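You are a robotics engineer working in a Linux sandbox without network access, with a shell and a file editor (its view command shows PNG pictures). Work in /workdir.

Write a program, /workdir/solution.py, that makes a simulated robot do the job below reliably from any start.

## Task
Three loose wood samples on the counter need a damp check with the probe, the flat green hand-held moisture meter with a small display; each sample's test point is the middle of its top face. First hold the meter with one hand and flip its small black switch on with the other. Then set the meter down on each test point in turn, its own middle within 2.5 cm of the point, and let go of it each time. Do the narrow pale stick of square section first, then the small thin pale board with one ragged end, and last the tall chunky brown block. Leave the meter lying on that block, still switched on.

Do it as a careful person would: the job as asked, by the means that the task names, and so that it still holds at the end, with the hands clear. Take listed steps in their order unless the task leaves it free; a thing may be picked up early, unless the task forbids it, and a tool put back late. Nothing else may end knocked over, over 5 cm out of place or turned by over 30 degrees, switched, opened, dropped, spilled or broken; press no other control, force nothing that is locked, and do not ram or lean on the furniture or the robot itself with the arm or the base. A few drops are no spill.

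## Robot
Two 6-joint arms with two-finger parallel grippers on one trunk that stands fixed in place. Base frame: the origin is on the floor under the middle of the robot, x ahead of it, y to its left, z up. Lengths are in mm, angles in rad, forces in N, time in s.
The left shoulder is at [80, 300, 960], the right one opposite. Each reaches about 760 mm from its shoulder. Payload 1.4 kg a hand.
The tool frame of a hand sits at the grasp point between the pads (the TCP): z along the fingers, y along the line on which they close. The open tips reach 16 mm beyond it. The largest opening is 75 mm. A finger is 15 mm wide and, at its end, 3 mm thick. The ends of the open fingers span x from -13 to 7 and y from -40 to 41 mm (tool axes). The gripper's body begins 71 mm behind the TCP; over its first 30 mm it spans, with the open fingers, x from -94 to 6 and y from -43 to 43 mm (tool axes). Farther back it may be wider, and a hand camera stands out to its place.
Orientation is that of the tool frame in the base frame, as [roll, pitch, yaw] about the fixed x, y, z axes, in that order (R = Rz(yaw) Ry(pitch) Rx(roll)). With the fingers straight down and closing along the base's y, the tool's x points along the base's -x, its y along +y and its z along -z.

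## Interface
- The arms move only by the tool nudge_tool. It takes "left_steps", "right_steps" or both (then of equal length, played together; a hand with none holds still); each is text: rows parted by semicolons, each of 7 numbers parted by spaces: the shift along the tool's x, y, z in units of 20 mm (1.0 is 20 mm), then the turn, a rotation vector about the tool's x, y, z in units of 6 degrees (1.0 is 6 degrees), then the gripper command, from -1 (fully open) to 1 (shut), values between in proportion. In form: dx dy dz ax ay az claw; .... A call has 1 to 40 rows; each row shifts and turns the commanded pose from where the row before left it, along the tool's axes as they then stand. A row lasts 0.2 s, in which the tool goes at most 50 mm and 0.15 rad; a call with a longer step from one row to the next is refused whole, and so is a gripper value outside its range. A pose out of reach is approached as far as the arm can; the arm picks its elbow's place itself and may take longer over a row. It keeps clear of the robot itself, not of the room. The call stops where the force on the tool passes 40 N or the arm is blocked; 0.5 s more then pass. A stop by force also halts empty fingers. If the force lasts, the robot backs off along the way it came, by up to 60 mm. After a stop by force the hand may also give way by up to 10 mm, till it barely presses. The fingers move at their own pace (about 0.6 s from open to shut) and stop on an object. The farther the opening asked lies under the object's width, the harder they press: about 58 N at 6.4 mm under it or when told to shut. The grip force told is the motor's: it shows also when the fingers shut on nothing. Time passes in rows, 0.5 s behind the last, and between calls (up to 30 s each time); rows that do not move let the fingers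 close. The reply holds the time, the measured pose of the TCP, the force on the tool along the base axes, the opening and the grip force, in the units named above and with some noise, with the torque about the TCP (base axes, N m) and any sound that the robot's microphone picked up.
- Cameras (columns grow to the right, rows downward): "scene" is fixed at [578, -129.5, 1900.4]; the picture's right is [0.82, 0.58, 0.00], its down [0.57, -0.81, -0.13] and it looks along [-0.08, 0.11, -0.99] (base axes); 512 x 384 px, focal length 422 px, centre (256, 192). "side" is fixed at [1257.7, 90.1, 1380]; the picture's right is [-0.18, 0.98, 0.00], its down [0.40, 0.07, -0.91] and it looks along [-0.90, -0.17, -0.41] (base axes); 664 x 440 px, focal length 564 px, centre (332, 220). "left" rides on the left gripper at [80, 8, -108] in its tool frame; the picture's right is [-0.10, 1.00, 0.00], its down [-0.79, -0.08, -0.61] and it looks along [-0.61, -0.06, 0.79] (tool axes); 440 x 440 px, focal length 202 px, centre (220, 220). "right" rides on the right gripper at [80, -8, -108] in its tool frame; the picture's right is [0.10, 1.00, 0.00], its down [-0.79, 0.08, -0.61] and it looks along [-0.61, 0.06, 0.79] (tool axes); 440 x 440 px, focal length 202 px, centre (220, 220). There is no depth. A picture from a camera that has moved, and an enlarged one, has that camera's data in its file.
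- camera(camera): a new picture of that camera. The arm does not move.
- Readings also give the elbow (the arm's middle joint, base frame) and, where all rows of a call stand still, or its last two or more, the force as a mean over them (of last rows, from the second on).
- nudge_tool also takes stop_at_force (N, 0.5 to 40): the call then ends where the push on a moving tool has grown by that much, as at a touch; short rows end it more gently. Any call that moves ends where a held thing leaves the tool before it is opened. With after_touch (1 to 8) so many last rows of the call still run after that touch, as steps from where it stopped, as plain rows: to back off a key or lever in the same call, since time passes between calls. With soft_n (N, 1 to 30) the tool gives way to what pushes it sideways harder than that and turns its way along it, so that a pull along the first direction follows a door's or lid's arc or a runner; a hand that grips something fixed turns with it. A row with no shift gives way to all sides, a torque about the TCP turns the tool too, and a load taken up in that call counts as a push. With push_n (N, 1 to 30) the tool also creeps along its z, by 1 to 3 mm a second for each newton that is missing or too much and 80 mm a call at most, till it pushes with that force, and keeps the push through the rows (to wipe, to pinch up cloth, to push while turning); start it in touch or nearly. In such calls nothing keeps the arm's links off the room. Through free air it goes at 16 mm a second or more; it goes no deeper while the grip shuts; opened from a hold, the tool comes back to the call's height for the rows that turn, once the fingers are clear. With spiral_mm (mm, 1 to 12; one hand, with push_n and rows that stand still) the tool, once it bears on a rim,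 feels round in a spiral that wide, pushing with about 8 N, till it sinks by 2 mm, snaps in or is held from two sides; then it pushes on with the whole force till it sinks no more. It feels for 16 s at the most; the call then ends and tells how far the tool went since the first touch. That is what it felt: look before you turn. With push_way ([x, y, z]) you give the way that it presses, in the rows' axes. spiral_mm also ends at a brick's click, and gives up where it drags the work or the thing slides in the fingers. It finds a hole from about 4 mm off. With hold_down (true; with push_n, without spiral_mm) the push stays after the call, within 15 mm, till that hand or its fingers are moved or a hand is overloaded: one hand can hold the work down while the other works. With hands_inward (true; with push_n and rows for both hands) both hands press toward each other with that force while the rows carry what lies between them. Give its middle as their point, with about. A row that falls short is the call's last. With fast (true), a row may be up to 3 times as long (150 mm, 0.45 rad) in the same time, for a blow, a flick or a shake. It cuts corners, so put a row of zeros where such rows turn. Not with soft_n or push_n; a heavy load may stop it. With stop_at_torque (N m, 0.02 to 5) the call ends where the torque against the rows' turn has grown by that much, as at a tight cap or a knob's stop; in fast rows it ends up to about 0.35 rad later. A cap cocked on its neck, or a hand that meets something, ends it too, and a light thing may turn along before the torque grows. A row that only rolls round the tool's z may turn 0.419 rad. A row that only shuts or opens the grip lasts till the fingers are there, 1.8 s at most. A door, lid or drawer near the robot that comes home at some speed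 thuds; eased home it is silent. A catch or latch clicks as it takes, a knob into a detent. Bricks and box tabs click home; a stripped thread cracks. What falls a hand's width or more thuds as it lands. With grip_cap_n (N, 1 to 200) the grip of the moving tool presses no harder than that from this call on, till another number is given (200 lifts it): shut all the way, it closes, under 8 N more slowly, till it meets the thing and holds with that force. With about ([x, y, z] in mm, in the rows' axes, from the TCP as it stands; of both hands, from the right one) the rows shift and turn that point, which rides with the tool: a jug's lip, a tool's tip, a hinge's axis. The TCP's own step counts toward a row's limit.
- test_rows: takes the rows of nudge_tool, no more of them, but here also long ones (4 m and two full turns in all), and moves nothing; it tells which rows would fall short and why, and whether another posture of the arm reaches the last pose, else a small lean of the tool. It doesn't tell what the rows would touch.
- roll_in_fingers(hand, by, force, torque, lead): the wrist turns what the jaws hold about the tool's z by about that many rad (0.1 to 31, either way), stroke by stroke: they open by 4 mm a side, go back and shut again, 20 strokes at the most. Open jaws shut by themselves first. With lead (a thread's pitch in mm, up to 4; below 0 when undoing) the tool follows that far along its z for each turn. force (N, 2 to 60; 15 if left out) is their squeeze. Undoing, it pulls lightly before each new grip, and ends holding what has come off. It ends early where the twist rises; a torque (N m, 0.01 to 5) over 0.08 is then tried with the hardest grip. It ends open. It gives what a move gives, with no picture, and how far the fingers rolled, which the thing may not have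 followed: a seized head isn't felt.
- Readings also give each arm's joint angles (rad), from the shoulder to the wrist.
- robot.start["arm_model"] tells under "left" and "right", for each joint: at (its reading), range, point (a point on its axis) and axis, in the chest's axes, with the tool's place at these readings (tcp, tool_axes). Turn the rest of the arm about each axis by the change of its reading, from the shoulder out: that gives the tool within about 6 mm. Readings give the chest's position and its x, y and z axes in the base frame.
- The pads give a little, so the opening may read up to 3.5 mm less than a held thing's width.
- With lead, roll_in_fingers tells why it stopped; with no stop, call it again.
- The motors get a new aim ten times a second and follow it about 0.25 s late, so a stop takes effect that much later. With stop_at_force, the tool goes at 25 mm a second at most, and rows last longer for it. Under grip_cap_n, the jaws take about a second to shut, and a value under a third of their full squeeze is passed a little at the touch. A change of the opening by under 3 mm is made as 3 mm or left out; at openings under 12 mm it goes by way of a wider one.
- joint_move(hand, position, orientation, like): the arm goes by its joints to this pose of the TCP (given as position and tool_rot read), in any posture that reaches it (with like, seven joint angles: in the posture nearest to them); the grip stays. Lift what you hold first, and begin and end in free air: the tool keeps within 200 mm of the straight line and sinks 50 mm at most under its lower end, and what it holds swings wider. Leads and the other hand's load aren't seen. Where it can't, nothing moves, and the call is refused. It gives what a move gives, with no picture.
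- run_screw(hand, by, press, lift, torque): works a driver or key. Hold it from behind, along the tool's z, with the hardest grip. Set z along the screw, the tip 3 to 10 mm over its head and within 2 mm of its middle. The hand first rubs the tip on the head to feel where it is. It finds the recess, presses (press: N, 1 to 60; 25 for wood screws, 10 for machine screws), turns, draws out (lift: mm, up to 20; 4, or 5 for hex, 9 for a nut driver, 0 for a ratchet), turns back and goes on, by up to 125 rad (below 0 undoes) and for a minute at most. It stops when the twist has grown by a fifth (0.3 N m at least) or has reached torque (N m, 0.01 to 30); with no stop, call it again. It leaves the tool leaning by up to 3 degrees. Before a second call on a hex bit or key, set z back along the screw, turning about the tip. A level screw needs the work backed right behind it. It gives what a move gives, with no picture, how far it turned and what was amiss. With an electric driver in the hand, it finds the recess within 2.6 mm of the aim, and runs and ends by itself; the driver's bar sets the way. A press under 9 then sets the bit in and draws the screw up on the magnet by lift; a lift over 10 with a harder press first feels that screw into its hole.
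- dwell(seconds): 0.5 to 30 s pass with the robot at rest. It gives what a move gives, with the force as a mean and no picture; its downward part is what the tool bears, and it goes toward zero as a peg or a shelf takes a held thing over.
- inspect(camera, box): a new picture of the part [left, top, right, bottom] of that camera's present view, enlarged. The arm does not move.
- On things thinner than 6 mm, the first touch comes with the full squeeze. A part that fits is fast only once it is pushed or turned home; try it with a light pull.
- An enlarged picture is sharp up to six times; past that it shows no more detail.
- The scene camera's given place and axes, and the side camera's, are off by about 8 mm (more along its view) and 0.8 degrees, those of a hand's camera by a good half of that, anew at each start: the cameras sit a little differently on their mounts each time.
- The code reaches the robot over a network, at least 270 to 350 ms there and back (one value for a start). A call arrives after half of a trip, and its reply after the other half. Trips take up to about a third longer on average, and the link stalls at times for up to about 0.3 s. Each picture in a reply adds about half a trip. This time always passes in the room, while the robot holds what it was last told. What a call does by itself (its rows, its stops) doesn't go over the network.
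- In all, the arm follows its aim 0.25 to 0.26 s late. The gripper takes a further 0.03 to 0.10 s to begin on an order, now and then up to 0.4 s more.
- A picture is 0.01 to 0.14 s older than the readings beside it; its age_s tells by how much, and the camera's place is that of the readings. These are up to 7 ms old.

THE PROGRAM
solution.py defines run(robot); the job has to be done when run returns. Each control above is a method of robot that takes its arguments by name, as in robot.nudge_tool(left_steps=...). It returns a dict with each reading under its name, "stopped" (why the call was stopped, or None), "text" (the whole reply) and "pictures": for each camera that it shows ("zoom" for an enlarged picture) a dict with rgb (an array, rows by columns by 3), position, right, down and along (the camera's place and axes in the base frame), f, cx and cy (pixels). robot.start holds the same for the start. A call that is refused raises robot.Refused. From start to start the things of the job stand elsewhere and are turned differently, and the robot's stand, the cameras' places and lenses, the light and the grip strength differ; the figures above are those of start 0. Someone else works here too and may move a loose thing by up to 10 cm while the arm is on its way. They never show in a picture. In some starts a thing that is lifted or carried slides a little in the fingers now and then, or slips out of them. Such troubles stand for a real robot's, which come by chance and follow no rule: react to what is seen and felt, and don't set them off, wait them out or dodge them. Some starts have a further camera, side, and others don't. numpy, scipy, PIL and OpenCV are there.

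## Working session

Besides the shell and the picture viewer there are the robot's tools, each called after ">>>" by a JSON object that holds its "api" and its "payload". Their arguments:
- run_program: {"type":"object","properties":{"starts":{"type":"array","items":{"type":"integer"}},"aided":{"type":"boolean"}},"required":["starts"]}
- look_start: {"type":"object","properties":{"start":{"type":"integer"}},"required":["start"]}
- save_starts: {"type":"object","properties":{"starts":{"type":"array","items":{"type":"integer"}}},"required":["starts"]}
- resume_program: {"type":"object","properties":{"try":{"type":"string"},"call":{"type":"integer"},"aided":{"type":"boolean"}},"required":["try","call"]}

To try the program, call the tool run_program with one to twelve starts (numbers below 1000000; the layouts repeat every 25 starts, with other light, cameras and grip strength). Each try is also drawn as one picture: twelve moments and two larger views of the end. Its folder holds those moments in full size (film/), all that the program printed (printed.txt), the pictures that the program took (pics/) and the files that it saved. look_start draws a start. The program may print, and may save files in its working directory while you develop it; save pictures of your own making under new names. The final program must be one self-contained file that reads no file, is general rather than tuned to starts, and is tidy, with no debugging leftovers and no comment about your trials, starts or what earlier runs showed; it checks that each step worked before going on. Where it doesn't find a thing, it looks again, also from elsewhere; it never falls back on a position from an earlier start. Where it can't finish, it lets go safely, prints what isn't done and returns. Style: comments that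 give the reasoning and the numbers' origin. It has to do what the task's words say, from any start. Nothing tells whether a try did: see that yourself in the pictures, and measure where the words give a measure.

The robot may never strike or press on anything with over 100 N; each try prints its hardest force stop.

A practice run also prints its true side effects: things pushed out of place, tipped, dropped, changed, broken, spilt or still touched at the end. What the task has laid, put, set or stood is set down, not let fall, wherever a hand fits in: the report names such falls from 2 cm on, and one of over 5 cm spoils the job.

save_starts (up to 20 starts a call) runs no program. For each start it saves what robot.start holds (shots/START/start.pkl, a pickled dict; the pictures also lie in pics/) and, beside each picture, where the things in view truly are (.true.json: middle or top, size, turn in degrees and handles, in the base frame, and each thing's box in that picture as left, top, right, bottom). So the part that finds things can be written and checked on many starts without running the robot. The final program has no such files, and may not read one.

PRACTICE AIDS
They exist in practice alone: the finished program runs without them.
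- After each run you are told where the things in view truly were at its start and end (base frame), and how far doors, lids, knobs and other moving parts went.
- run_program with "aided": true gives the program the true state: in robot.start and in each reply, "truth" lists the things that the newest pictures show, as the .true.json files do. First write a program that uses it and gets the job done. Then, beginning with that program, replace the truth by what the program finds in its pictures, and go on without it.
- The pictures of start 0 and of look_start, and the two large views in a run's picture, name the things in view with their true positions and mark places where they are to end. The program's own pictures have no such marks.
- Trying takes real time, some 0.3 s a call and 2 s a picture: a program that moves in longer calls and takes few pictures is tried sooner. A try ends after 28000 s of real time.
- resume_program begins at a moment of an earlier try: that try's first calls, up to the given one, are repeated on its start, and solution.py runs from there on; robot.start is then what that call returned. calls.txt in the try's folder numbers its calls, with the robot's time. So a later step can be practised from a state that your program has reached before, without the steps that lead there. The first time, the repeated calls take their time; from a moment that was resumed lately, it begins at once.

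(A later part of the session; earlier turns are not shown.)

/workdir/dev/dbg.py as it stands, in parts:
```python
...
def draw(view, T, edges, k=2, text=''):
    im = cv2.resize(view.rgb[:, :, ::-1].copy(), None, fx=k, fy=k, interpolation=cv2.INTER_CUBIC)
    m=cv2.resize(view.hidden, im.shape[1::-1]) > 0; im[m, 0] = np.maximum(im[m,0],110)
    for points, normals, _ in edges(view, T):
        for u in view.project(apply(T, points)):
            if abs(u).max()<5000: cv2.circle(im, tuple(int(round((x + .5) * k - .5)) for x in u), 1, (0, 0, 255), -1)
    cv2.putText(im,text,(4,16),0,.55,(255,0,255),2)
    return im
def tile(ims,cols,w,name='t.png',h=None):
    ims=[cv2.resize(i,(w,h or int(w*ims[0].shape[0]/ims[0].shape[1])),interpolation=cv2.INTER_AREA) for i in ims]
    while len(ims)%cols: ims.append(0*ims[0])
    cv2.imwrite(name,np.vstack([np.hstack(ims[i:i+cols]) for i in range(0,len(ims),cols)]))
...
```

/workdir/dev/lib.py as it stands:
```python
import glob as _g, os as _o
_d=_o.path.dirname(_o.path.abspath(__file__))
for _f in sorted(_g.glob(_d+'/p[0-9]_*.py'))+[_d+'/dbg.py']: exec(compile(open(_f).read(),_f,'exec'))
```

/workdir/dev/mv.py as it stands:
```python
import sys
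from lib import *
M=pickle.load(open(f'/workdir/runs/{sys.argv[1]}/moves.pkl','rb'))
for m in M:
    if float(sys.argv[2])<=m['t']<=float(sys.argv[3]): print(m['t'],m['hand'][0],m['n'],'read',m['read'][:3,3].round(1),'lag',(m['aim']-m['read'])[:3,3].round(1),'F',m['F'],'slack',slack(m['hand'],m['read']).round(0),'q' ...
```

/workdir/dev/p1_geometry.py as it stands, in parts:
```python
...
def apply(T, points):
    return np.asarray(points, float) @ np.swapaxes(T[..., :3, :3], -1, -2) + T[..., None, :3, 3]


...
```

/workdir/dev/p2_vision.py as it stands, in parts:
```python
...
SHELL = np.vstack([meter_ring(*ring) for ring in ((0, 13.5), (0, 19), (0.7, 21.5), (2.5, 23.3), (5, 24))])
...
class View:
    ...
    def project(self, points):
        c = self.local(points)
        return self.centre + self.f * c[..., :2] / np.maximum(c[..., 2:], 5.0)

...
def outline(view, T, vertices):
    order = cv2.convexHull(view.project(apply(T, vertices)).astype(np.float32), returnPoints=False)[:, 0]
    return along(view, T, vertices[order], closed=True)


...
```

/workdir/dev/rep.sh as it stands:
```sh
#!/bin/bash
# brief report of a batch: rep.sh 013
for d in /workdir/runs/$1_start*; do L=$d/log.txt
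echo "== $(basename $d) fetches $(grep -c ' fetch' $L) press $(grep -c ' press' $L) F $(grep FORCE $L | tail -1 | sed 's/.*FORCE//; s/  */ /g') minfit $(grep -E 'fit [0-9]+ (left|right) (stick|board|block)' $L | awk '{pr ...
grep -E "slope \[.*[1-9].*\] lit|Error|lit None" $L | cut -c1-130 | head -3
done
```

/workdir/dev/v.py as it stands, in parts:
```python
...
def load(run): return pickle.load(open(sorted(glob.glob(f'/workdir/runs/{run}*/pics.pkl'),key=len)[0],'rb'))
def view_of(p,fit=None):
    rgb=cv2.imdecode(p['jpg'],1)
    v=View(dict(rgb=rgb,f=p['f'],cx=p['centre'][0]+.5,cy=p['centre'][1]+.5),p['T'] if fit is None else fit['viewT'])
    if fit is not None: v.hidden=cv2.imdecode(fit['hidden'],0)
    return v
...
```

>>> {"api": "run_program", "payload": {"starts": [1,5,13,10,11,12,14,15,16,17], "aided": true}}

```text
start 1: the program ran to its end; ended at 430 s after 332 calls; force stops 0; side effects: none; picture: runs/015_start1/film.png
truly, at the start (base frame, mm): moisture meter middle [549.0, 146.0, 912.0], turned -90.0 degrees; meter switch middle [504.0, 146.0, 929.0], turned to -0.0 degrees (shut 0.0, open 50.0); pale offcut middle [737.0, 292.0, 919.0], turned 123.0 degrees; rough trim block middle [596.0, -76.0, 909.0], turned -71.0 degrees; oak block middle [626.0, -314.0, 940.0], turned 81.0 degrees; left bar drawer middle [723.0, 280.0, 760.0], slid to 0.0 (shut 0.0, open 360.0); middle bar drawer middle [723.0, -224.0, 760.0], slid to 0.0 (shut 0.0, open 360.0); pen switch middle [780.0, 173.0, 924.0], turned to -0.0 degrees (shut 0.0, open 50.0); voltage pen middle [781.0, 118.0, 910.0], turned -90.0 degrees; staple gun middle [807.0, -173.0, 912.0], turned -90.0 degrees
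truly, at the end (base frame, mm): moisture meter middle [631.0, -312.0, 992.0], turned -95.0 degrees; meter switch middle [592.0, -309.0, 1009.0], turned to 50.0 degrees (shut 0.0, open 50.0); pale offcut middle [737.0, 292.0, 919.0], turned 123.0 degrees; rough trim block middle [596.0, -76.0, 909.0], turned -71.0 degrees; oak block middle [626.0, -314.0, 940.0], turned 81.0 degrees
truly, parts that move: meter switch turns from 0 (shut) to 50 (open) degrees: -0 at the start, -0 to 50 on the way, 50 at the end; left bar drawer slides from 0 (shut) to 360 (open) mm: 0 at the start, 0 to 0 on the way, 0 at the end; middle bar drawer slides from 0 (shut) to 360 (open) mm: 0 at the start, 0 to 0 on the way, 0 at the end; pen switch turns from 0 (shut) to 50 (open) degrees: -0 at the start, -0 to -0 on the way, -0 at the end; battery flap turns from 0 (shut) to 110 (open) degrees: -0 at the start, -0 to -0 on the way, -0 at the end; detector test button slides from 0 (shut) to 3 (open) mm: -0 at the start, -0 to -0 on the way, -0 at the end; pack release button turns from 0 (shut) to 18 (open) degrees: -0 at the start, -0 to -0 on the way, -0 at the end; staple lever turns from 0 (shut) to 18 (open) degrees: -0 at the start, -0 to -0 on the way, -0 at the end
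Setback: the meter is not where it was
Done: the meter is on, has lain on the stick and the board, and lies on the block.
stick stick at [-9. -3.  0.] tilt 0 sw 50.0; board board at [-11.  -4.   0.] tilt 0 sw 50.0; block block at [-5. -2.  0.] tilt 0 sw 50.0

start 5: the program ran to its end; ended at 316 s after 236 calls; force stops 0; side effects: none; picture: runs/015_start5/film.png
truly, at the start (base frame, mm): moisture meter middle [558.0, 208.0, 912.0], turned -90.0 degrees; meter switch middle [513.0, 208.0, 929.0], turned to -0.0 degrees (shut 0.0, open 50.0); pale offcut middle [580.0, 404.0, 919.0], turned -38.0 degrees; rough trim block middle [486.0, -38.0, 909.0], turned 158.0 degrees; oak block middle [504.0, -170.0, 940.0], turned -18.0 degrees; left bar drawer middle [623.0, 331.0, 760.0], slid to 0.0 (shut 0.0, open 360.0); middle bar drawer middle [623.0, -174.0, 760.0], slid to 0.0 (shut 0.0, open 360.0); pen switch middle [680.0, 223.0, 924.0], turned to -0.0 degrees (shut 0.0, open 50.0); voltage pen middle [681.0, 168.0, 910.0], turned -90.0 degrees; staple gun middle [707.0, -123.0, 912.0], turned -90.0 degrees
truly, at the end (base frame, mm): moisture meter middle [509.0, -173.0, 992.0], turned -90.0 degrees; meter switch middle [470.0, -173.0, 1009.0], turned to 50.0 degrees (shut 0.0, open 50.0); pale offcut middle [580.0, 404.0, 919.0], turned -38.0 degrees; rough trim block middle [484.0, -42.0, 909.0], turned 158.0 degrees; oak block middle [504.0, -170.0, 940.0], turned -18.0 degrees; pen switch middle [680.0, 223.0, 924.0], turned to -0.0 degrees (shut 0.0, open 50.0)
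truly, parts that move: meter switch turns from 0 (shut) to 50 (open) degrees: -0 at the start, -0 to 50 on the way, 50 at the end; left bar drawer slides from 0 (shut) to 360 (open) mm: 0 at the start, 0 to 0 on the way, 0 at the end; middle bar drawer slides from 0 (shut) to 360 (open) mm: 0 at the start, 0 to 0 on the way, 0 at the end; pen switch turns from 0 (shut) to 50 (open) degrees: -0 at the start, -0 to -0 on the way, -0 at the end; battery flap turns from 0 (shut) to 110 (open) degrees: -0 at the start, -0 to -0 on the way, -0 at the end; detector test button slides from 0 (shut) to 3 (open) mm: -0 at the start, -0 to -0 on the way, -0 at the end; pack release button turns from 0 (shut) to 18 (open) degrees: -0 at the start, -0 to -0 on the way, -0 at the end; staple lever turns from 0 (shut) to 18 (open) degrees: -0 at the start, -0 to -0 on the way, -0 at the end
Setback: the block is not where it was
Done: the meter is on, has lain on the stick and the board, and lies on the block.
stick stick at [-2. -2.  0.] tilt 0 sw 50.0; board board at [-4.  2.  0.] tilt 0 sw 50.0; block block at [-5.  3.  0.] tilt 0 sw 50.0

start 13: the program ran to its end; ended at 491 s after 355 calls; force stops 0; side effects: none; picture: runs/015_start13/film.png
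truly, at the start (base frame, mm): moisture meter middle [626.0, 69.0, 912.0], turned -90.0 degrees; meter switch middle [581.0, 69.0, 929.0], turned to -0.0 degrees (shut 0.0, open 50.0); pale offcut middle [715.0, 151.0, 919.0], turned 4.0 degrees; rough trim block middle [604.0, -58.0, 909.0], turned 84.0 degrees; oak block middle [587.0, -202.0, 940.0], turned 136.0 degrees; middle bar drawer middle [773.0, -274.0, 760.0], slid to 0.0 (shut 0.0, open 360.0); left bar drawer middle [773.0, 230.0, 760.0], slid to 0.0 (shut 0.0, open 360.0)
truly, at the end (base frame, mm): moisture meter middle [591.0, -201.0, 992.0], turned -103.0 degrees; meter switch middle [553.0, -192.0, 1009.0], turned to 50.0 degrees (shut 0.0, open 50.0); pale offcut middle [715.0, 151.0, 919.0], turned 4.0 degrees; rough trim block middle [604.0, -58.0, 909.0], turned 84.0 degrees; oak block middle [587.0, -202.0, 940.0], turned 136.0 degrees
truly, parts that move: meter switch turns from 0 (shut) to 50 (open) degrees: -0 at the start, -0 to 50 on the way, 50 at the end; middle bar drawer slides from 0 (shut) to 360 (open) mm: 0 at the start, 0 to 0 on the way, 0 at the end; left bar drawer slides from 0 (shut) to 360 (open) mm: 0 at the start, 0 to 0 on the way, 0 at the end; pen switch turns from 0 (shut) to 50 (open) degrees: -0 at the start, -0 to -0 on the way, -0 at the end; battery flap turns from 0 (shut) to 110 (open) degrees: -0 at the start, -0 to -0 on the way, -0 at the end; detector test button slides from 0 (shut) to 3 (open) mm: -0 at the start, -0 to -0 on the way, -0 at the end; pack release button turns from 0 (shut) to 18 (open) degrees: -0 at the start, -0 to -0 on the way, -0 at the end; driver trigger slides from 0 (shut) to 7 (open) mm: -0 at the start, -0 to -0 on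 the way, -0 at the end
Setback: the fingers did not get down beside the meter
Done: the meter is on, has lain on the stick and the board, and lies on the block.
stick stick at [-3. -1.  0.] tilt 0 sw 50.0; stick stick at [-3. -1.  0.] tilt 0 sw 50.0; board board at [-3.  1.  0.] tilt 0 sw 50.0; block block at [-4. -2.  0.] tilt 0 sw 50.0

start 10: the program ran to its end; ended at 1167 s after 753 calls; force stops 0; side effects: none; picture: runs/015_start10/film.png
truly, at the start (base frame, mm): moisture meter middle [518.0, 164.0, 912.0], turned -90.0 degrees; meter switch middle [473.0, 164.0, 929.0], turned to -0.0 degrees (shut 0.0, open 50.0); pale offcut middle [491.0, 320.0, 919.0], turned 53.0 degrees; rough trim block middle [405.0, 14.0, 909.0], turned -158.0 degrees; oak block middle [412.0, -138.0, 940.0], turned 84.0 degrees; left bar drawer middle [573.0, 331.0, 760.0], slid to 0.0 (shut 0.0, open 360.0); pen switch middle [630.0, 223.0, 924.0], turned to -0.0 degrees (shut 0.0, open 50.0); voltage pen middle [631.0, 168.0, 910.0], turned -90.0 degrees; middle bar drawer middle [573.0, -174.0, 760.0], slid to 0.0 (shut 0.0, open 360.0); nine volt battery middle [640.0, 43.0, 908.0], turned -90.0 degrees; battery flap middle [695.0, 150.0, 935.0], turned to -0.0 degrees (shut 0.0, open 110.0); right bar drawer middle [573.0, -680.0, 760.0], slid to 0.0 (shut 0.0, open 360.0); smoke detector middle [730.0, 150.0, 916.0], turned -90.0 degrees; pack release button middle [729.0, 365.0, 911.0], turned to -0.0 degrees (shut 0.0, open 18.0)
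truly, at the end (base frame, mm): moisture meter middle [416.0, -137.0, 992.0], turned -109.0 degrees; meter switch middle [379.0, -125.0, 1009.0], turned to 50.0 degrees (shut 0.0, open 50.0); pale offcut middle [491.0, 320.0, 919.0], turned 53.0 degrees; rough trim block middle [405.0, 14.0, 909.0], turned -158.0 degrees; oak block middle [412.0, -138.0, 940.0], turned 84.0 degrees; pen switch middle [630.0, 223.0, 924.0], turned to -0.0 degrees (shut 0.0, open 50.0)
truly, parts that move: meter switch turns from 0 (shut) to 50 (open) degrees: -0 at the start, -0 to 50 on the way, 50 at the end; left bar drawer slides from 0 (shut) to 360 (open) mm: 0 at the start, 0 to 0 on the way, 0 at the end; pen switch turns from 0 (shut) to 50 (open) degrees: -0 at the start, -0 to -0 on the way, -0 at the end; middle bar drawer slides from 0 (shut) to 360 (open) mm: 0 at the start, 0 to 0 on the way, 0 at the end; battery flap turns from 0 (shut) to 110 (open) degrees: -0 at the start, -0 to -0 on the way, -0 at the end; right bar drawer slides from 0 (shut) to 360 (open) mm: 0 at the start, 0 to 0 on the way, 0 at the end; pack release button turns from 0 (shut) to 18 (open) degrees: -0 at the start, -0 to -0 on the way, -0 at the end; detector test button slides from 0 (shut) to 3 (open) mm: -0 at the start, -0 to -0 on the way, -0 at the end
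Setback: the meter is not where it was
Setback: the meter is not where it was
Setback: the meter is not in the hand
Setback: the arm was stopped: stopped in row 1 (left hand): the held thing left the tool; the commanded pose is now the measured one
Setback: the meter is not where it was
Setback: the meter is not where it was
Setback: the meter is not where it was
Setback: the meter is not where it was
Setback: the meter is not where it was
Setback: the meter is not where it was
Setback: the meter is not where it was
Setback: the arm was stopped: stopped in row 7 (left hand): the held thing left the tool; the commanded pose is now the measured one
Setback: the meter is not where it was
Setback: the arm was stopped: stopped in row 3 (right hand): the arm was blocked; the commanded pose is now the measured one
Setback: the arm was stopped: stopped in row 3 (right hand): the arm was blocked; the commanded pose is now the measured one
Setback: the arm was stopped: stopped in row 3 (right hand): the arm was blocked; the commanded pose is now the measured one
Setback: the arm was stopped: stopped in row 3 (right hand): the arm was blocked; the commanded pose is now the measured one
Done: the meter is on, has lain on the stick and the board, and lies on the block.
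stick stick at [-1. -1.  0.] tilt 0 sw 50.0; board board at [-3.  1.  0.] tilt 0 sw 50.0; block block at [-3. -2.  0.] tilt 0 sw 50.0

start 11: the program ran to its end; ended at 387 s after 291 calls; force stops 0; side effects: none; picture: runs/015_start11/film.png
truly, at the start (base frame, mm): moisture meter middle [574.0, -12.0, 912.0], turned -90.0 degrees; meter switch middle [529.0, -12.0, 929.0], turned to -0.0 degrees (shut 0.0, open 50.0); pale offcut middle [517.0, 160.0, 919.0], turned -112.0 degrees; rough trim block middle [480.0, -178.0, 909.0], turned -84.0 degrees; oak block middle [586.0, -339.0, 940.0], turned 44.0 degrees; middle bar drawer middle [673.0, -274.0, 760.0], slid to 0.0 (shut 0.0, open 360.0); left bar drawer middle [673.0, 230.0, 760.0], slid to 0.0 (shut 0.0, open 360.0); staple gun middle [757.0, -223.0, 912.0], turned -90.0 degrees; pen switch middle [730.0, 123.0, 924.0], turned to -0.0 degrees (shut 0.0, open 50.0); voltage pen middle [731.0, 68.0, 910.0], turned -90.0 degrees; nine volt battery middle [740.0, -57.0, 908.0], turned -90.0 degrees; staple lever middle [821.0, -228.0, 912.0], turned to -0.0 degrees (shut 0.0, open 18.0); pack release button middle [829.0, 265.0, 911.0], turned to -0.0 degrees (shut 0.0, open 18.0)
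truly, at the end (base frame, mm): moisture meter middle [584.0, -340.0, 992.0], turned -103.0 degrees; meter switch middle [547.0, -331.0, 1009.0], turned to 50.0 degrees (shut 0.0, open 50.0); pale offcut middle [517.0, 160.0, 919.0], turned -112.0 degrees; rough trim block middle [480.0, -178.0, 909.0], turned -84.0 degrees; oak block middle [586.0, -339.0, 940.0], turned 44.0 degrees
truly, parts that move: meter switch turns from 0 (shut) to 50 (open) degrees: -0 at the start, -0 to 50 on the way, 50 at the end; middle bar drawer slides from 0 (shut) to 360 (open) mm: 0 at the start, 0 to 0 on the way, 0 at the end; left bar drawer slides from 0 (shut) to 360 (open) mm: 0 at the start, 0 to 0 on the way, 0 at the end; pen switch turns from 0 (shut) to 50 (open) degrees: -0 at the start, -0 to -0 on the way, -0 at the end; staple lever turns from 0 (shut) to 18 (open) degrees: -0 at the start, -0 to -0 on the way, -0 at the end; pack release button turns from 0 (shut) to 18 (open) degrees: -0 at the start, -0 to -0 on the way, -0 at the end; battery flap turns from 0 (shut) to 110 (open) degrees: -0 at the start, -0 to -0 on the way, -0 at the end; detector test button slides from 0 (shut) to 3 (open) mm: -0 at the start, -0 to -0 on the way, -0 at the end
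Setback: the meter is not where it was
Done: the meter is on, has lain on the stick and the board, and lies on the block.
stick stick at [-5. -1.  0.] tilt 0 sw 50.0; board board at [-5. -2.  0.] tilt 0 sw 50.0; block block at [2. 1. 0.] tilt 0 sw 50.0

start 12: the program ran to its end; ended at 257 s after 205 calls; force stops 0; side effects: none; picture: runs/015_start12/film.png
truly, at the start (base frame, mm): moisture meter middle [515.0, 52.0, 912.0], turned -90.0 degrees; meter switch middle [470.0, 52.0, 929.0], turned to -0.0 degrees (shut 0.0, open 50.0); pale offcut middle [507.0, 316.0, 919.0], turned 173.0 degrees; rough trim block middle [419.0, -69.0, 909.0], turned -130.0 degrees; oak block middle [478.0, -313.0, 940.0], turned -103.0 degrees; left bar drawer middle [573.0, 280.0, 760.0], slid to 0.0 (shut 0.0, open 360.0); middle bar drawer middle [573.0, -224.0, 760.0], slid to 0.0 (shut 0.0, open 360.0); pen switch middle [630.0, 173.0, 924.0], turned to -0.0 degrees (shut 0.0, open 50.0); voltage pen middle [631.0, 118.0, 910.0], turned -90.0 degrees; staple gun middle [657.0, -173.0, 912.0], turned -90.0 degrees; nine volt battery middle [640.0, -7.0, 908.0], turned -90.0 degrees; battery flap middle [695.0, 100.0, 935.0], turned to -0.0 degrees (shut 0.0, open 110.0); staple lever middle [721.0, -178.0, 912.0], turned to -0.0 degrees (shut 0.0, open 18.0)
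truly, at the end (base frame, mm): moisture meter middle [478.0, -320.0, 992.0], turned -116.0 degrees; meter switch middle [443.0, -303.0, 1009.0], turned to 50.0 degrees (shut 0.0, open 50.0); pale offcut middle [507.0, 316.0, 919.0], turned 173.0 degrees; rough trim block middle [419.0, -69.0, 909.0], turned -130.0 degrees; oak block middle [478.0, -313.0, 940.0], turned -103.0 degrees; pen switch middle [630.0, 173.0, 924.0], turned to -0.0 degrees (shut 0.0, open 50.0)
truly, parts that move: meter switch turns from 0 (shut) to 50 (open) degrees: -0 at the start, -0 to 50 on the way, 50 at the end; left bar drawer slides from 0 (shut) to 360 (open) mm: 0 at the start, 0 to 0 on the way, 0 at the end; middle bar drawer slides from 0 (shut) to 360 (open) mm: 0 at the start, 0 to 0 on the way, 0 at the end; pen switch turns from 0 (shut) to 50 (open) degrees: -0 at the start, -0 to -0 on the way, -0 at the end; battery flap turns from 0 (shut) to 110 (open) degrees: -0 at the start, -0 to -0 on the way, -0 at the end; staple lever turns from 0 (shut) to 18 (open) degrees: -0 at the start, -0 to -0 on the way, -0 at the end; pack release button turns from 0 (shut) to 18 (open) degrees: -0 at the start, -0 to -0 on the way, -0 at the end; detector test button slides from 0 (shut) to 3 (open) mm: -0 at the start, -0 to -0 on the way, -0 at the end
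Done: the meter is on, has lain on the stick and the board, and lies on the block.
stick stick at [-6. -2.  0.] tilt 0 sw 50.0; board board at [-6.  1.  0.] tilt 0 sw 50.0; block block at [-3.  6.  0.] tilt 0 sw 50.0

start 14: the program ran to its end; ended at 712 s after 513 calls; force stops 0; side effects: none; picture: runs/015_start14/film.png
truly, at the start (base frame, mm): moisture meter middle [516.0, 52.0, 912.0], turned -90.0 degrees; meter switch middle [471.0, 52.0, 929.0], turned to -0.0 degrees (shut 0.0, open 50.0); pale offcut middle [606.0, 172.0, 919.0], turned 97.0 degrees; rough trim block middle [579.0, -89.0, 909.0], turned 89.0 degrees; oak block middle [497.0, -176.0, 940.0], turned -101.0 degrees; left bar drawer middle [623.0, 280.0, 760.0], slid to 0.0 (shut 0.0, open 360.0); middle bar drawer middle [623.0, -224.0, 760.0], slid to 0.0 (shut 0.0, open 360.0); pen switch middle [680.0, 173.0, 924.0], turned to -0.0 degrees (shut 0.0, open 50.0); voltage pen middle [681.0, 118.0, 910.0], turned -90.0 degrees; staple gun middle [707.0, -173.0, 912.0], turned -90.0 degrees
truly, at the end (base frame, mm): moisture meter middle [491.0, -183.0, 992.0], turned -139.0 degrees; meter switch middle [465.0, -154.0, 1009.0], turned to 50.0 degrees (shut 0.0, open 50.0); pale offcut middle [607.0, 172.0, 919.0], turned 97.0 degrees; rough trim block middle [579.0, -89.0, 909.0], turned 89.0 degrees; oak block middle [497.0, -176.0, 940.0], turned -101.0 degrees
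truly, parts that move: meter switch turns from 0 (shut) to 50 (open) degrees: -0 at the start, -0 to 50 on the way, 50 at the end; left bar drawer slides from 0 (shut) to 360 (open) mm: 0 at the start, 0 to 0 on the way, 0 at the end; middle bar drawer slides from 0 (shut) to 360 (open) mm: 0 at the start, 0 to 0 on the way, 0 at the end; pen switch turns from 0 (shut) to 50 (open) degrees: -0 at the start, -0 to -0 on the way, -0 at the end; battery flap turns from 0 (shut) to 110 (open) degrees: -0 at the start, -0 to -0 on the way, -0 at the end; detector test button slides from 0 (shut) to 3 (open) mm: -0 at the start, -0 to -0 on the way, -0 at the end; staple lever turns from 0 (shut) to 18 (open) degrees: -0 at the start, -0 to -0 on the way, -0 at the end; pack release button turns from 0 (shut) to 18 (open) degrees: -0 at the start, -0 to -0 on the way, -0 at the end
Setback: the hand's camera does not find the board
Setback: the left hand cannot reach that far
Setback: the meter is not where it was
Setback: the meter is not where it was
Setback: the meter is not where it was
Setback: the meter is not where it was
Setback: the right hand cannot reach that far
Done: the meter is on, has lain on the stick and the board, and lies on the block.
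stick stick at [-5. -1.  0.] tilt 0 sw 50.0; board board at [-6. -1.  0.] tilt 0 sw 50.0; block block at [-1.  9.  0.] tilt 0 sw 50.0

start 15: the program ran to its end; ended at 356 s after 265 calls; force stops 0; side effects: none; picture: runs/015_start15/film.png
truly, at the start (base frame, mm): moisture meter middle [510.0, 34.0, 912.0], turned -90.0 degrees; meter switch middle [465.0, 34.0, 929.0], turned to -0.0 degrees (shut 0.0, open 50.0); pale offcut middle [418.0, 221.0, 919.0], turned 84.0 degrees; rough trim block middle [459.0, -125.0, 909.0], turned -50.0 degrees; oak block middle [496.0, -303.0, 940.0], turned 43.0 degrees; middle bar drawer middle [623.0, -224.0, 760.0], slid to 0.0 (shut 0.0, open 360.0); left bar drawer middle [623.0, 280.0, 760.0], slid to 0.0 (shut 0.0, open 360.0); staple gun middle [707.0, -173.0, 912.0], turned -90.0 degrees; pen switch middle [680.0, 173.0, 924.0], turned to -0.0 degrees (shut 0.0, open 50.0)
truly, at the end (base frame, mm): moisture meter middle [499.0, -309.0, 992.0], turned -113.0 degrees; meter switch middle [463.0, -294.0, 1009.0], turned to 50.0 degrees (shut 0.0, open 50.0); pale offcut middle [418.0, 221.0, 919.0], turned 84.0 degrees; rough trim block middle [459.0, -125.0, 909.0], turned -50.0 degrees; oak block middle [496.0, -303.0, 940.0], turned 43.0 degrees
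truly, parts that move: meter switch turns from 0 (shut) to 50 (open) degrees: -0 at the start, -0 to 50 on the way, 50 at the end; middle bar drawer slides from 0 (shut) to 360 (open) mm: 0 at the start, 0 to 0 on the way, 0 at the end; left bar drawer slides from 0 (shut) to 360 (open) mm: 0 at the start, 0 to 0 on the way, 0 at the end; pen switch turns from 0 (shut) to 50 (open) degrees: -0 at the start, -0 to -0 on the way, -0 at the end; battery flap turns from 0 (shut) to 110 (open) degrees: -0 at the start, -0 to -0 on the way, -0 at the end; detector test button slides from 0 (shut) to 3 (open) mm: -0 at the start, -0 to -0 on the way, -0 at the end; staple lever turns from 0 (shut) to 18 (open) degrees: -0 at the start, -0 to -0 on the way, -0 at the end; pack release button turns from 0 (shut) to 18 (open) degrees: -0 at the start, -0 to -0 on the way, -0 at the end
Setback: the arm was stopped: stopped in row 7 (left hand): the held thing left the tool; the commanded pose is now the measured one
Done: the meter is on, has lain on the stick and the board, and lies on the block.
stick stick at [-3.  1.  0.] tilt 0 sw 50.0; board board at [-4. -2.  0.] tilt 0 sw 50.0; block block at [-5.  4.  0.] tilt 0 sw 50.0

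start 16: the program ran to its end; ended at 390 s after 287 calls; force stops 0; side effects: none; picture: runs/015_start16/film.png
truly, at the start (base frame, mm): moisture meter middle [625.0, 163.0, 912.0], turned -90.0 degrees; meter switch middle [580.0, 163.0, 929.0], turned to -0.0 degrees (shut 0.0, open 50.0); pale offcut middle [517.0, 338.0, 919.0], turned 66.0 degrees; rough trim block middle [634.0, 8.0, 909.0], turned -94.0 degrees; oak block middle [492.0, -79.0, 940.0], turned 144.0 degrees; left bar drawer middle [673.0, 331.0, 760.0], slid to 0.0 (shut 0.0, open 360.0); middle bar drawer middle [673.0, -174.0, 760.0], slid to 0.0 (shut 0.0, open 360.0); pen switch middle [730.0, 223.0, 924.0], turned to -0.0 degrees (shut 0.0, open 50.0); voltage pen middle [731.0, 168.0, 910.0], turned -90.0 degrees; staple gun middle [757.0, -123.0, 912.0], turned -90.0 degrees; battery flap middle [795.0, 150.0, 935.0], turned to -0.0 degrees (shut 0.0, open 110.0); nine volt battery middle [740.0, 43.0, 908.0], turned -90.0 degrees; pack release button middle [829.0, 365.0, 911.0], turned to -0.0 degrees (shut 0.0, open 18.0)
truly, at the end (base frame, mm): moisture meter middle [497.0, -83.0, 992.0], turned -115.0 degrees; meter switch middle [461.0, -67.0, 1009.0], turned to 50.0 degrees (shut 0.0, open 50.0); pale offcut middle [517.0, 338.0, 919.0], turned 66.0 degrees; rough trim block middle [634.0, 8.0, 909.0], turned -94.0 degrees; oak block middle [492.0, -79.0, 940.0], turned 144.0 degrees
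truly, parts that move: meter switch turns from 0 (shut) to 50 (open) degrees: -0 at the start, -0 to 50 on the way, 50 at the end; left bar drawer slides from 0 (shut) to 360 (open) mm: 0 at the start, 0 to 0 on the way, 0 at the end; middle bar drawer slides from 0 (shut) to 360 (open) mm: 0 at the start, 0 to 0 on the way, 0 at the end; pen switch turns from 0 (shut) to 50 (open) degrees: -0 at the start, -0 to -0 on the way, -0 at the end; battery flap turns from 0 (shut) to 110 (open) degrees: -0 at the start, -0 to -0 on the way, -0 at the end; pack release button turns from 0 (shut) to 18 (open) degrees: -0 at the start, -0 to -0 on the way, -0 at the end; detector test button slides from 0 (shut) to 3 (open) mm: -0 at the start, -0 to -0 on the way, -0 at the end; staple lever turns from 0 (shut) to 18 (open) degrees: -0 at the start, -0 to -0 on the way, -0 at the end
Setback: the meter is not where it was
Setback: the meter is not where it was
Done: the meter is on, has lain on the stick and the board, and lies on the block.
stick stick at [-1. -1.  0.] tilt 0 sw 50.0; board board at [-8.  2.  0.] tilt 0 sw 50.0; block block at [-6.  2.  0.] tilt 0 sw 50.0

start 17: the program ran to its end; ended at 1247 s after 721 calls; force stops 0; side effects: none; picture: runs/015_start17/film.png
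truly, at the start (base frame, mm): moisture meter middle [578.0, 175.0, 912.0], turned -90.0 degrees; meter switch middle [533.0, 175.0, 929.0], turned to -0.0 degrees (shut 0.0, open 50.0); pale offcut middle [473.0, 399.0, 919.0], turned 12.0 degrees; rough trim block middle [497.0, 13.0, 909.0], turned -134.0 degrees; oak block middle [512.0, -237.0, 940.0], turned -63.0 degrees; left bar drawer middle [623.0, 331.0, 760.0], slid to 0.0 (shut 0.0, open 360.0); middle bar drawer middle [623.0, -174.0, 760.0], slid to 0.0 (shut 0.0, open 360.0); pen switch middle [680.0, 223.0, 924.0], turned to -0.0 degrees (shut 0.0, open 50.0); voltage pen middle [681.0, 168.0, 910.0], turned -90.0 degrees; staple gun middle [707.0, -123.0, 912.0], turned -90.0 degrees
truly, at the end (base frame, mm): moisture meter middle [542.0, 174.0, 912.0], turned -110.0 degrees; meter switch middle [500.0, 189.0, 929.0], turned to -0.0 degrees (shut 0.0, open 50.0); pale offcut middle [473.0, 399.0, 919.0], turned 12.0 degrees; rough trim block middle [497.0, 13.0, 909.0], turned -134.0 degrees; oak block middle [512.0, -237.0, 940.0], turned -63.0 degrees; pen switch middle [680.0, 223.0, 924.0], turned to -0.0 degrees (shut 0.0, open 50.0)
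truly, parts that move: meter switch turns from 0 (shut) to 50 (open) degrees: -0 at the start, -0 to -0 on the way, -0 at the end; left bar drawer slides from 0 (shut) to 360 (open) mm: 0 at the start, 0 to 0 on the way, 0 at the end; middle bar drawer slides from 0 (shut) to 360 (open) mm: 0 at the start, 0 to 0 on the way, 0 at the end; pen switch turns from 0 (shut) to 50 (open) degrees: -0 at the start, -0 to -0 on the way, -0 at the end; battery flap turns from 0 (shut) to 110 (open) degrees: -0 at the start, -0 to -0 on the way, -0 at the end; detector test button slides from 0 (shut) to 3 (open) mm: -0 at the start, -0 to -0 on the way, -0 at the end; pack release button turns from 0 (shut) to 18 (open) degrees: -0 at the start, -0 to -0 on the way, -0 at the end; staple lever turns from 0 (shut) to 18 (open) degrees: -0 at the start, -0 to -0 on the way, -0 at the end
Setback: the meter is not where it was
Setback: the meter is not where it was
Setback: the meter is not where it was
Setback: the meter is not where it was
Setback: the meter is not where it was
Setback: the meter is not where it was
Setback: the meter is not where it was
Setback: the meter is not where it was
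Setback: the meter is not where it was
Setback: the meter is not where it was
Setback: the meter is not where it was
Setback: the meter is not where it was
Setback: the meter is not where it was
Setback: the meter is not where it was
Setback: the meter is not where it was
Setback: the meter is not where it was
Setback: the meter is not where it was
Setback: the meter is not where it was
Setback: the meter is not where it was
Setback: the meter is not where it was
Setback: the meter is not where it was
Setback: the meter is not where it was
Setback: the meter is not where it was
Not done: switching the meter on, testing the stick, testing the board, testing the block
```

```bash
cd /workdir/dev
./rep.sh 015 | cut -c1-150; for s in 17 10 14 16; do echo "== $s"; grep -B1 "Setback: the meter is not where" ../runs/015_start$s/log.txt | grep fit | head -9 | cut -c1-100; done; grep tips ../runs/015*/log.txt | awk '{printf "%s ",$7}'
```

```text
== 015_start1 fetches 6 press 1 F  6 pt [-42.3 9.6 34.3] sw 50.0 minfit 0.65 0.54 0.83 
== 015_start10 fetches 10 press 4 F  12 pt [-47.9 6.2 29.5] sw 50.0 minfit 0.73 0.78 0.91 
== 015_start11 fetches 5 press 1 F  12 pt [-45.6 4.4 34. ] sw 50.0 minfit 0.91 0.70 0.83 
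== 015_start12 fetches 3 press 1 F  6 pt [-37.9 5.9 37.3] sw 50.0 minfit 0.79 0.86 0.82 
== 015_start13 fetches 6 press 1 F  6 pt [-43.2 8.9 32.2] sw 50.0 minfit 0.86 0.77 0.73 
== 015_start14 fetches 11 press 2 F  12 pt [-45.4 -2.1 33.8] sw 50.0 minfit 0.81 0.49 0.56 0.53 0.89 
== 015_start15 fetches 4 press 1 F  10 pt [-43.3 9.7 32.4] sw 50.0 minfit 0.88 0.70 0.47 0.53 
== 015_start16 fetches 4 press 1 F  8 pt [-37. 6.1 36.7] sw 50.0 minfit 0.78 0.73 0.81 
== 015_start17 fetches 8 press 0 F  minfit 
== 015_start5 fetches 3 press 1 F  12 pt [-46.1 5. 34.1] sw 50.0 minfit 0.83 0.64 0.63 0.81 
== 17
  61.8    fit 23 right meter 0.47 [-13.8   3.4  39.1  -1.6  -2.8   0.6] 
  93.7    fit 31 right meter 0.48 [-13.7   3.5  38.9  -1.4  -2.9   0.6] 
 125.3    fit 39 right meter 0.45 [-4.   6.7 30.1 -1.5 -2.2  0.4] 
 219.3    fit 61 right meter 0.35 [-1.1  3.  14.1  0.4 -0.7  0.2] 
 250.9    fit 69 right meter 0.34 [-1.6  3.  14.   0.3 -0.6  0.2] 
 282.8    fit 77 right meter 0.35 [-1.4  3.1 14.3  0.3  0.1  0. ] 
 378.5    fit 99 right meter 0.45 [-2.9  6.2 27.7 -0.7 -0.9  0.2] 
 409.8    fit 107 right meter 0.45 [-4.4  6.2 27.3 -1.1 -0.4  0. ] 
 441.4    fit 115 right meter 0.44 [-3.   6.5 28.8 -1.2 -0.4  0. ] 
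== 10
  59.6    fit 23 right meter 0.42 [-1.6  6.1 32.8 -1.2  2.7 -0.5] 
  92.1    fit 31 right meter 0.45 [-2.6  5.7 29.8 -1.2 -0.1  0. ] 
 166.1    fit 55 right meter 0.44 [-2.   6.1 31.1 -1.4 -0.3  0. ] 
 256.2    fit 77 right meter 0.44 [-1.5  6.5 33.6 -1.4  0.1 -0. ] 
 287.7    fit 85 right meter 0.44 [-1.7  6.1 32.5 -1.4 -0.2  0. ] 
 319.2    fit 93 right meter 0.45 [-1.6  6.2 32.4 -1.5 -0.5  0.1] 
 413.4    fit 115 right meter 0.45 [-2.3  5.8 32.1 -1.4  0.  -0. ] 
 444.9    fit 123 right meter 0.45 [-1.9  6.4 32.  -1.7 -0.5  0.1] 
 476.8    fit 131 right meter 0.45 [-1.9  6.2 34.9 -1.3 -0.4  0.1] 
== 14
 377.3    fit 151 right meter 0.14 [ 2.7 16.3 10.5 -0.  -0.2 -0.5] 
 405.7    fit 162 right meter 0.19 [ -8.1 -11.4  -3.3   1.3   0.6   2.3] 
 434.2    fit 173 right meter 0.39 [ -3.4 -13.3 -28.1  -0.1   1.6   0.2] 
 463.1    fit 184 right meter 0.15 [ 7.3 -1.7 23.8 -0.6  0.4  0.3] 
== 16
 118.7    fit 49 right meter 0.42 [-4.6  5.7 26.9 -0.7 -1.3  0.3] 
 150.1    fit 57 right meter 0.45 [-6.1  5.7 18.4 -0.7 -1.3  0.2] 
0.83 0.84 0.87 0.84 0.89 0.89 0.88 0.85 0.90 0.89 0.88 0.87 0.88 0.82 0.80 0.88 0.83 0.89 0.84 0.82 
```

```bash
cd /workdir/dev; python3 - <<'E'
from v import *
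ims=[]
for run,ids in (('015_start17',(23,61)),('015_start10',(23,)),('015_start16',(49,)),('015_start14',(151,162,173,184))):
    P=load(run)
    for i in ids:
        p=P[i]; f=max(p['fits'],key=lambda f:f['agree']); im=draw(view_of(p,f),f['T'],meter_edges,1,f"{run[-7:]} {i} {f['agree']:.2f}"); v=view_of(p,f)
        for u in v.project(apply(f['guess'],outline(v,f['guess'],SHELL)[0]))[::2]: cv2.circle(im,tuple(int(x) for x in u),1,(0,255,255),-1)
        ims.append(im)
tile(ims,4,380)
E
```

```text
(no output)
```

View /workdir/dev/t.png

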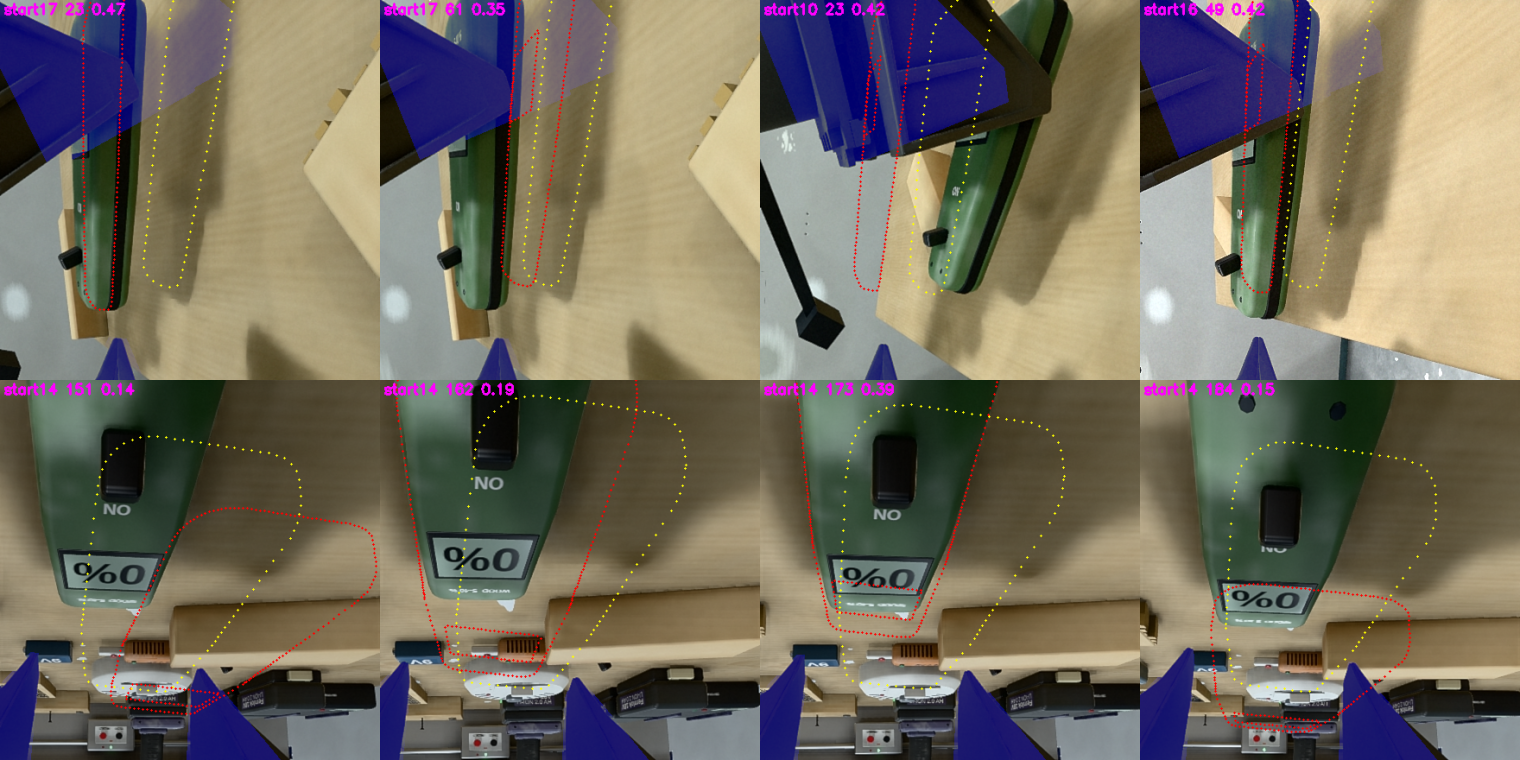

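```bash
cd /workdir/dev; awk '$1>=300 && $1<=378' ../runs/015_start14/log.txt | grep -E "fit.*(left|right)|held|PRINT|letgo|err|flip|sight" | cut -c1-125; echo ...; grep -B6 "cannot reach" ../runs/015_start14/log.txt | grep -v -E "sample |fit.*scene|ink" | cut -c1-125; python3 v.py 015_start14 146,147,157,158 4 380
```

```text
 309.1    fit 123 left meter 0.05 [ 0.3  0.1  0.7  0.1  0.1 -0. ] 
 311.1    fit 123 left meter 0.11 [ 2.8  0.5  3.1  0.4  0.6 -0.1] 
 311.1    fit 123 left meter 0.43 [-9.3 -4.3 -5.8  1.5  3.8 -0.2] 
 311.1    fit 123 left meter 0.10 [-0.8  0.8 -2.7  0.2  0.8 -0.1] 
 311.1    fit 123 left meter 0.30 [-3.2 -4.  11.   1.7  0.  -0.2] 
 311.1    fit 123 left meter 0.35 [  4.   -0.3 -21.3   2.2   0.9   0.2] 
 311.1 PRINT Setback: the left hand cannot reach that far
 323.9    fit 132 left meter 0.45 [-0.2 -0.8 -3.4  0.1 -1.  -0.2] 
 327.1    fit 132 left meter 0.46 [-0.1 -0.5 -3.2  0.2 -0.9  0. ] 
 327.1    fit 132 left meter 0.39 [-3.   0.8 -4.4  1.5  2.   0.7] 
 327.1    fit 132 left meter 0.78 [  1.2  -0.5 -12.7   0.2  -3.6   0.3] 
 327.1    fit 132 left meter 0.38 [-1.1 -0.1 12.1  0.7  0.8 -0.6] 
 327.1    fit 132 left meter 0.13 [-2.5  0.4 13.1 -0.1 -1.2  0. ] 
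 334.0    fit 137 left meter 0.74 [ 0.5 -0.3 -0.3  0.  -0.2  0. ] 
 339.1    fit 139 left meter 0.73 [ 0.7 -0.1 -0.3 -0.1 -0.   0. ] 
 347.4   letgo [482.3  51.5 905.1  -1.2  -1.5  -0. ] stick at [105. 124.  37.] tilt 2 sw 50.0
 360.2   err stick [-15.  -1.   0.] board [-16.   0.   0.] block [-15.   0.   0.] meter [-15.  -1.   0.]
 371.7    fit 147 right meter 0.90 [-17.6  -6.3   8.4  -4.1   5.3   1.6] 
 377.3    fit 151 right meter 0.14 [ 2.7 16.3 10.5 -0.  -0.2 -0.5] 
 377.3 PRINT Setback: the meter is not where it was
...
 311.1    fit 123 left meter 0.43 [-9.3 -4.3 -5.8  1.5  3.8 -0.2] 
 311.1    fit 123 left meter 0.10 [-0.8  0.8 -2.7  0.2  0.8 -0.1] 
 311.1    fit 123 left meter 0.30 [-3.2 -4.  11.   1.7  0.  -0.2] 
 311.1    fit 123 left meter 0.35 [  4.   -0.3 -21.3   2.2   0.9   0.2] 
 311.1 PRINT Setback: the left hand cannot reach that far
--
 486.6    route right 3.6 20 40
 492.2    fit 195 right meter 0.89 [ 1.6 -0.7 -6.7 -2.1  2.   0.1] 
 492.2 PRINT Setback: the right hand cannot reach that far
```

```bash
cd /workdir/dev; grep -E "held|flip|press|FORCE|PRINT|fit [0-9]+ right" ../runs/015_start14/log.txt | awk '$1<310 || $1>370' | head -42 | cut -c1-140; python3 v.py 015_start14 123,132,147,151 4 380; python3 mv.py 015_start14 365 378 q | cut -c1-150
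```

```text
   8.0    fit 1 right tips 0.87 [ 5.6  1.  -1.6 -0.1  0.   0.1] 
  48.4   held left [ 20.6   0.1  20.    0.3 149.7   0.1] skew [ 1.2  2.8 -1.5] shift [-15.9   6.7  -6.9] w 52.8
  48.4 flip left right
  65.8    fit 23 right meter 0.54 [ 13.1 -21.5 -25.9   0.5  -0.5   1. ] 
  69.8    fit 24 right meter 0.60 [-2.1 -1.2 -1.4  0.   0.7  0.6] 
  73.8    fit 25 right meter 0.75 [ 1.2  6.5  2.9 -1.  -0.1 -0.5] 
  76.6    fit 26 right meter 0.75 [ 2.4  1.8  0.7 -0.  -0.2 -0.3] 
  78.5 press left right
  80.0    fit 27 right meter 0.68 [-7.6  3.4 -1.8  0.6  0.2 -0.4] FORCE 2 pt [-26.   -2.3  28. ] sw -0.0
  86.3    fit 30 right meter 0.69 [ 1.8  7.3 -8.  -5.2 -0.3  0.3] 
  93.5    fit 31 right meter 0.51 [ 0.4 -2.7  0.7  0.9  0.2  0.2] 
  93.5    fit 31 right meter 0.86 [ 0.6  5.6  4.6 -0.3 -0.   0. ] 
  97.5    fit 32 right meter 0.53 [-3.9 -2.3 -0.5  0.4  0.4 -0.2] 
  97.5    fit 32 right meter 0.86 [ 1.   5.7  2.8  0.2 -0.3  0.3] 
  99.3    fit 33 right meter 0.79 [-0.2  2.   0.1  0.7 -0.   0. ] 
 101.3 press left right
 102.7    fit 34 right meter 0.84 [-3.3  8.5 -4.2 -2.6 -0.2  0.2] FORCE 2 pt [-51.4  -0.9  32.3] sw 0.9
 104.7    fit 35 right meter 0.85 [-1.7  7.3 -4.1 -2.6 -0.1  0.1] FORCE 4 pt [-51.7  -0.4  32. ] sw 1.5
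 106.7    fit 36 right meter 0.86 [-1.   8.1 -4.4 -2.5 -0.4 -0. ] FORCE 6 pt [-49.8  -1.   32.9] sw 5.4
 108.7    fit 37 right meter 0.85 [ 2.4  9.7 -4.2 -2.1 -0.7  0. ] FORCE 8 pt [-50.4  -2.   31.5] sw 6.6
 110.9    fit 38 right meter 0.85 [ 3.1  9.4 -4.2 -2.  -0.7 -0.1] FORCE 10 pt [-47.9  -2.1  32.1] sw 23.6
 112.9    fit 39 right meter 0.84 [ 3.5  9.4 -5.1 -2.  -0.5 -0.3] FORCE 12 pt [-45.4  -2.1  33.8] sw 50.0
 192.3   held left [-25.    0.3  18.8  -0.2 134.6  -0.3] skew [ 3.3  1.6 -0.9] shift [-20.3   6.6  -4.9] w 52.2
 263.0   held left [-19.5  -3.7   5.4  -1.  135.    0.2] skew [ 2.8  4.6 -2.8] shift [-16.7   2.6  -6.7] w 51.8
 270.8 PRINT Setback: the hand's camera does not find the board
 371.7    fit 147 right meter 0.90 [-17.6  -6.3   8.4  -4.1   5.3   1.6] 
 377.3    fit 151 right meter 0.14 [ 2.7 16.3 10.5 -0.  -0.2 -0.5] 
 377.3 PRINT Setback: the meter is not where it was
 400.4    fit 158 right meter 0.91 [-0.6 -1.4 -0.5 -3.6  5.2  1.6] 
 405.7    fit 162 right meter 0.19 [ -8.1 -11.4  -3.3   1.3   0.6   2.3] 
 405.7 PRINT Setback: the meter is not where it was
 428.7    fit 169 right meter 0.91 [-1.  -0.8 -0.7 -3.6  5.4  1.7] 
 434.2    fit 173 right meter 0.39 [ -3.4 -13.3 -28.1  -0.1   1.6   0.2] 
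 434.2 PRINT Setback: the meter is not where it was
 457.6    fit 180 right meter 0.89 [-0.   0.9  0.1 -3.8  5.2  1.7] 
 463.1    fit 184 right meter 0.15 [ 7.3 -1.7 23.8 -0.6  0.4  0.3] 
 463.1 PRINT Setback: the meter is not where it was
 486.6    fit 191 right meter 0.91 [ 0.  -0.2  0.4 -3.6  5.3  1.6] 
 492.2    fit 195 right meter 0.89 [ 1.6 -0.7 -6.7 -2.1  2.   0.1] 
 492.2 PRINT Setback: the right hand cannot reach that far
 514.5    fit 202 right meter 0.87 [ 1.6  0.6  5.2 -2.5  2.9  1.6] 
 519.0    fit 206 right meter 0.89 [ 1.5  0.9  0.8 -0.1  0.1  0. ] 
371.7 r 30 read [515.2  43.7 965.1] lag [ 1.8  0.4 -2.3] F [-8.3, -11.0, -4.1] slack 22.0 q [ 0.75  0.83  0.83  0.87 -0.52  0.6 ]
377.3 r 8 read [516.4  29.7 925.6] lag [4.4 1.6 7.8] F [0.8, 2.1, 0.2] slack 1.0 q [ 0.72  1.14  0.34  1.24 -0.45  0.58]
```

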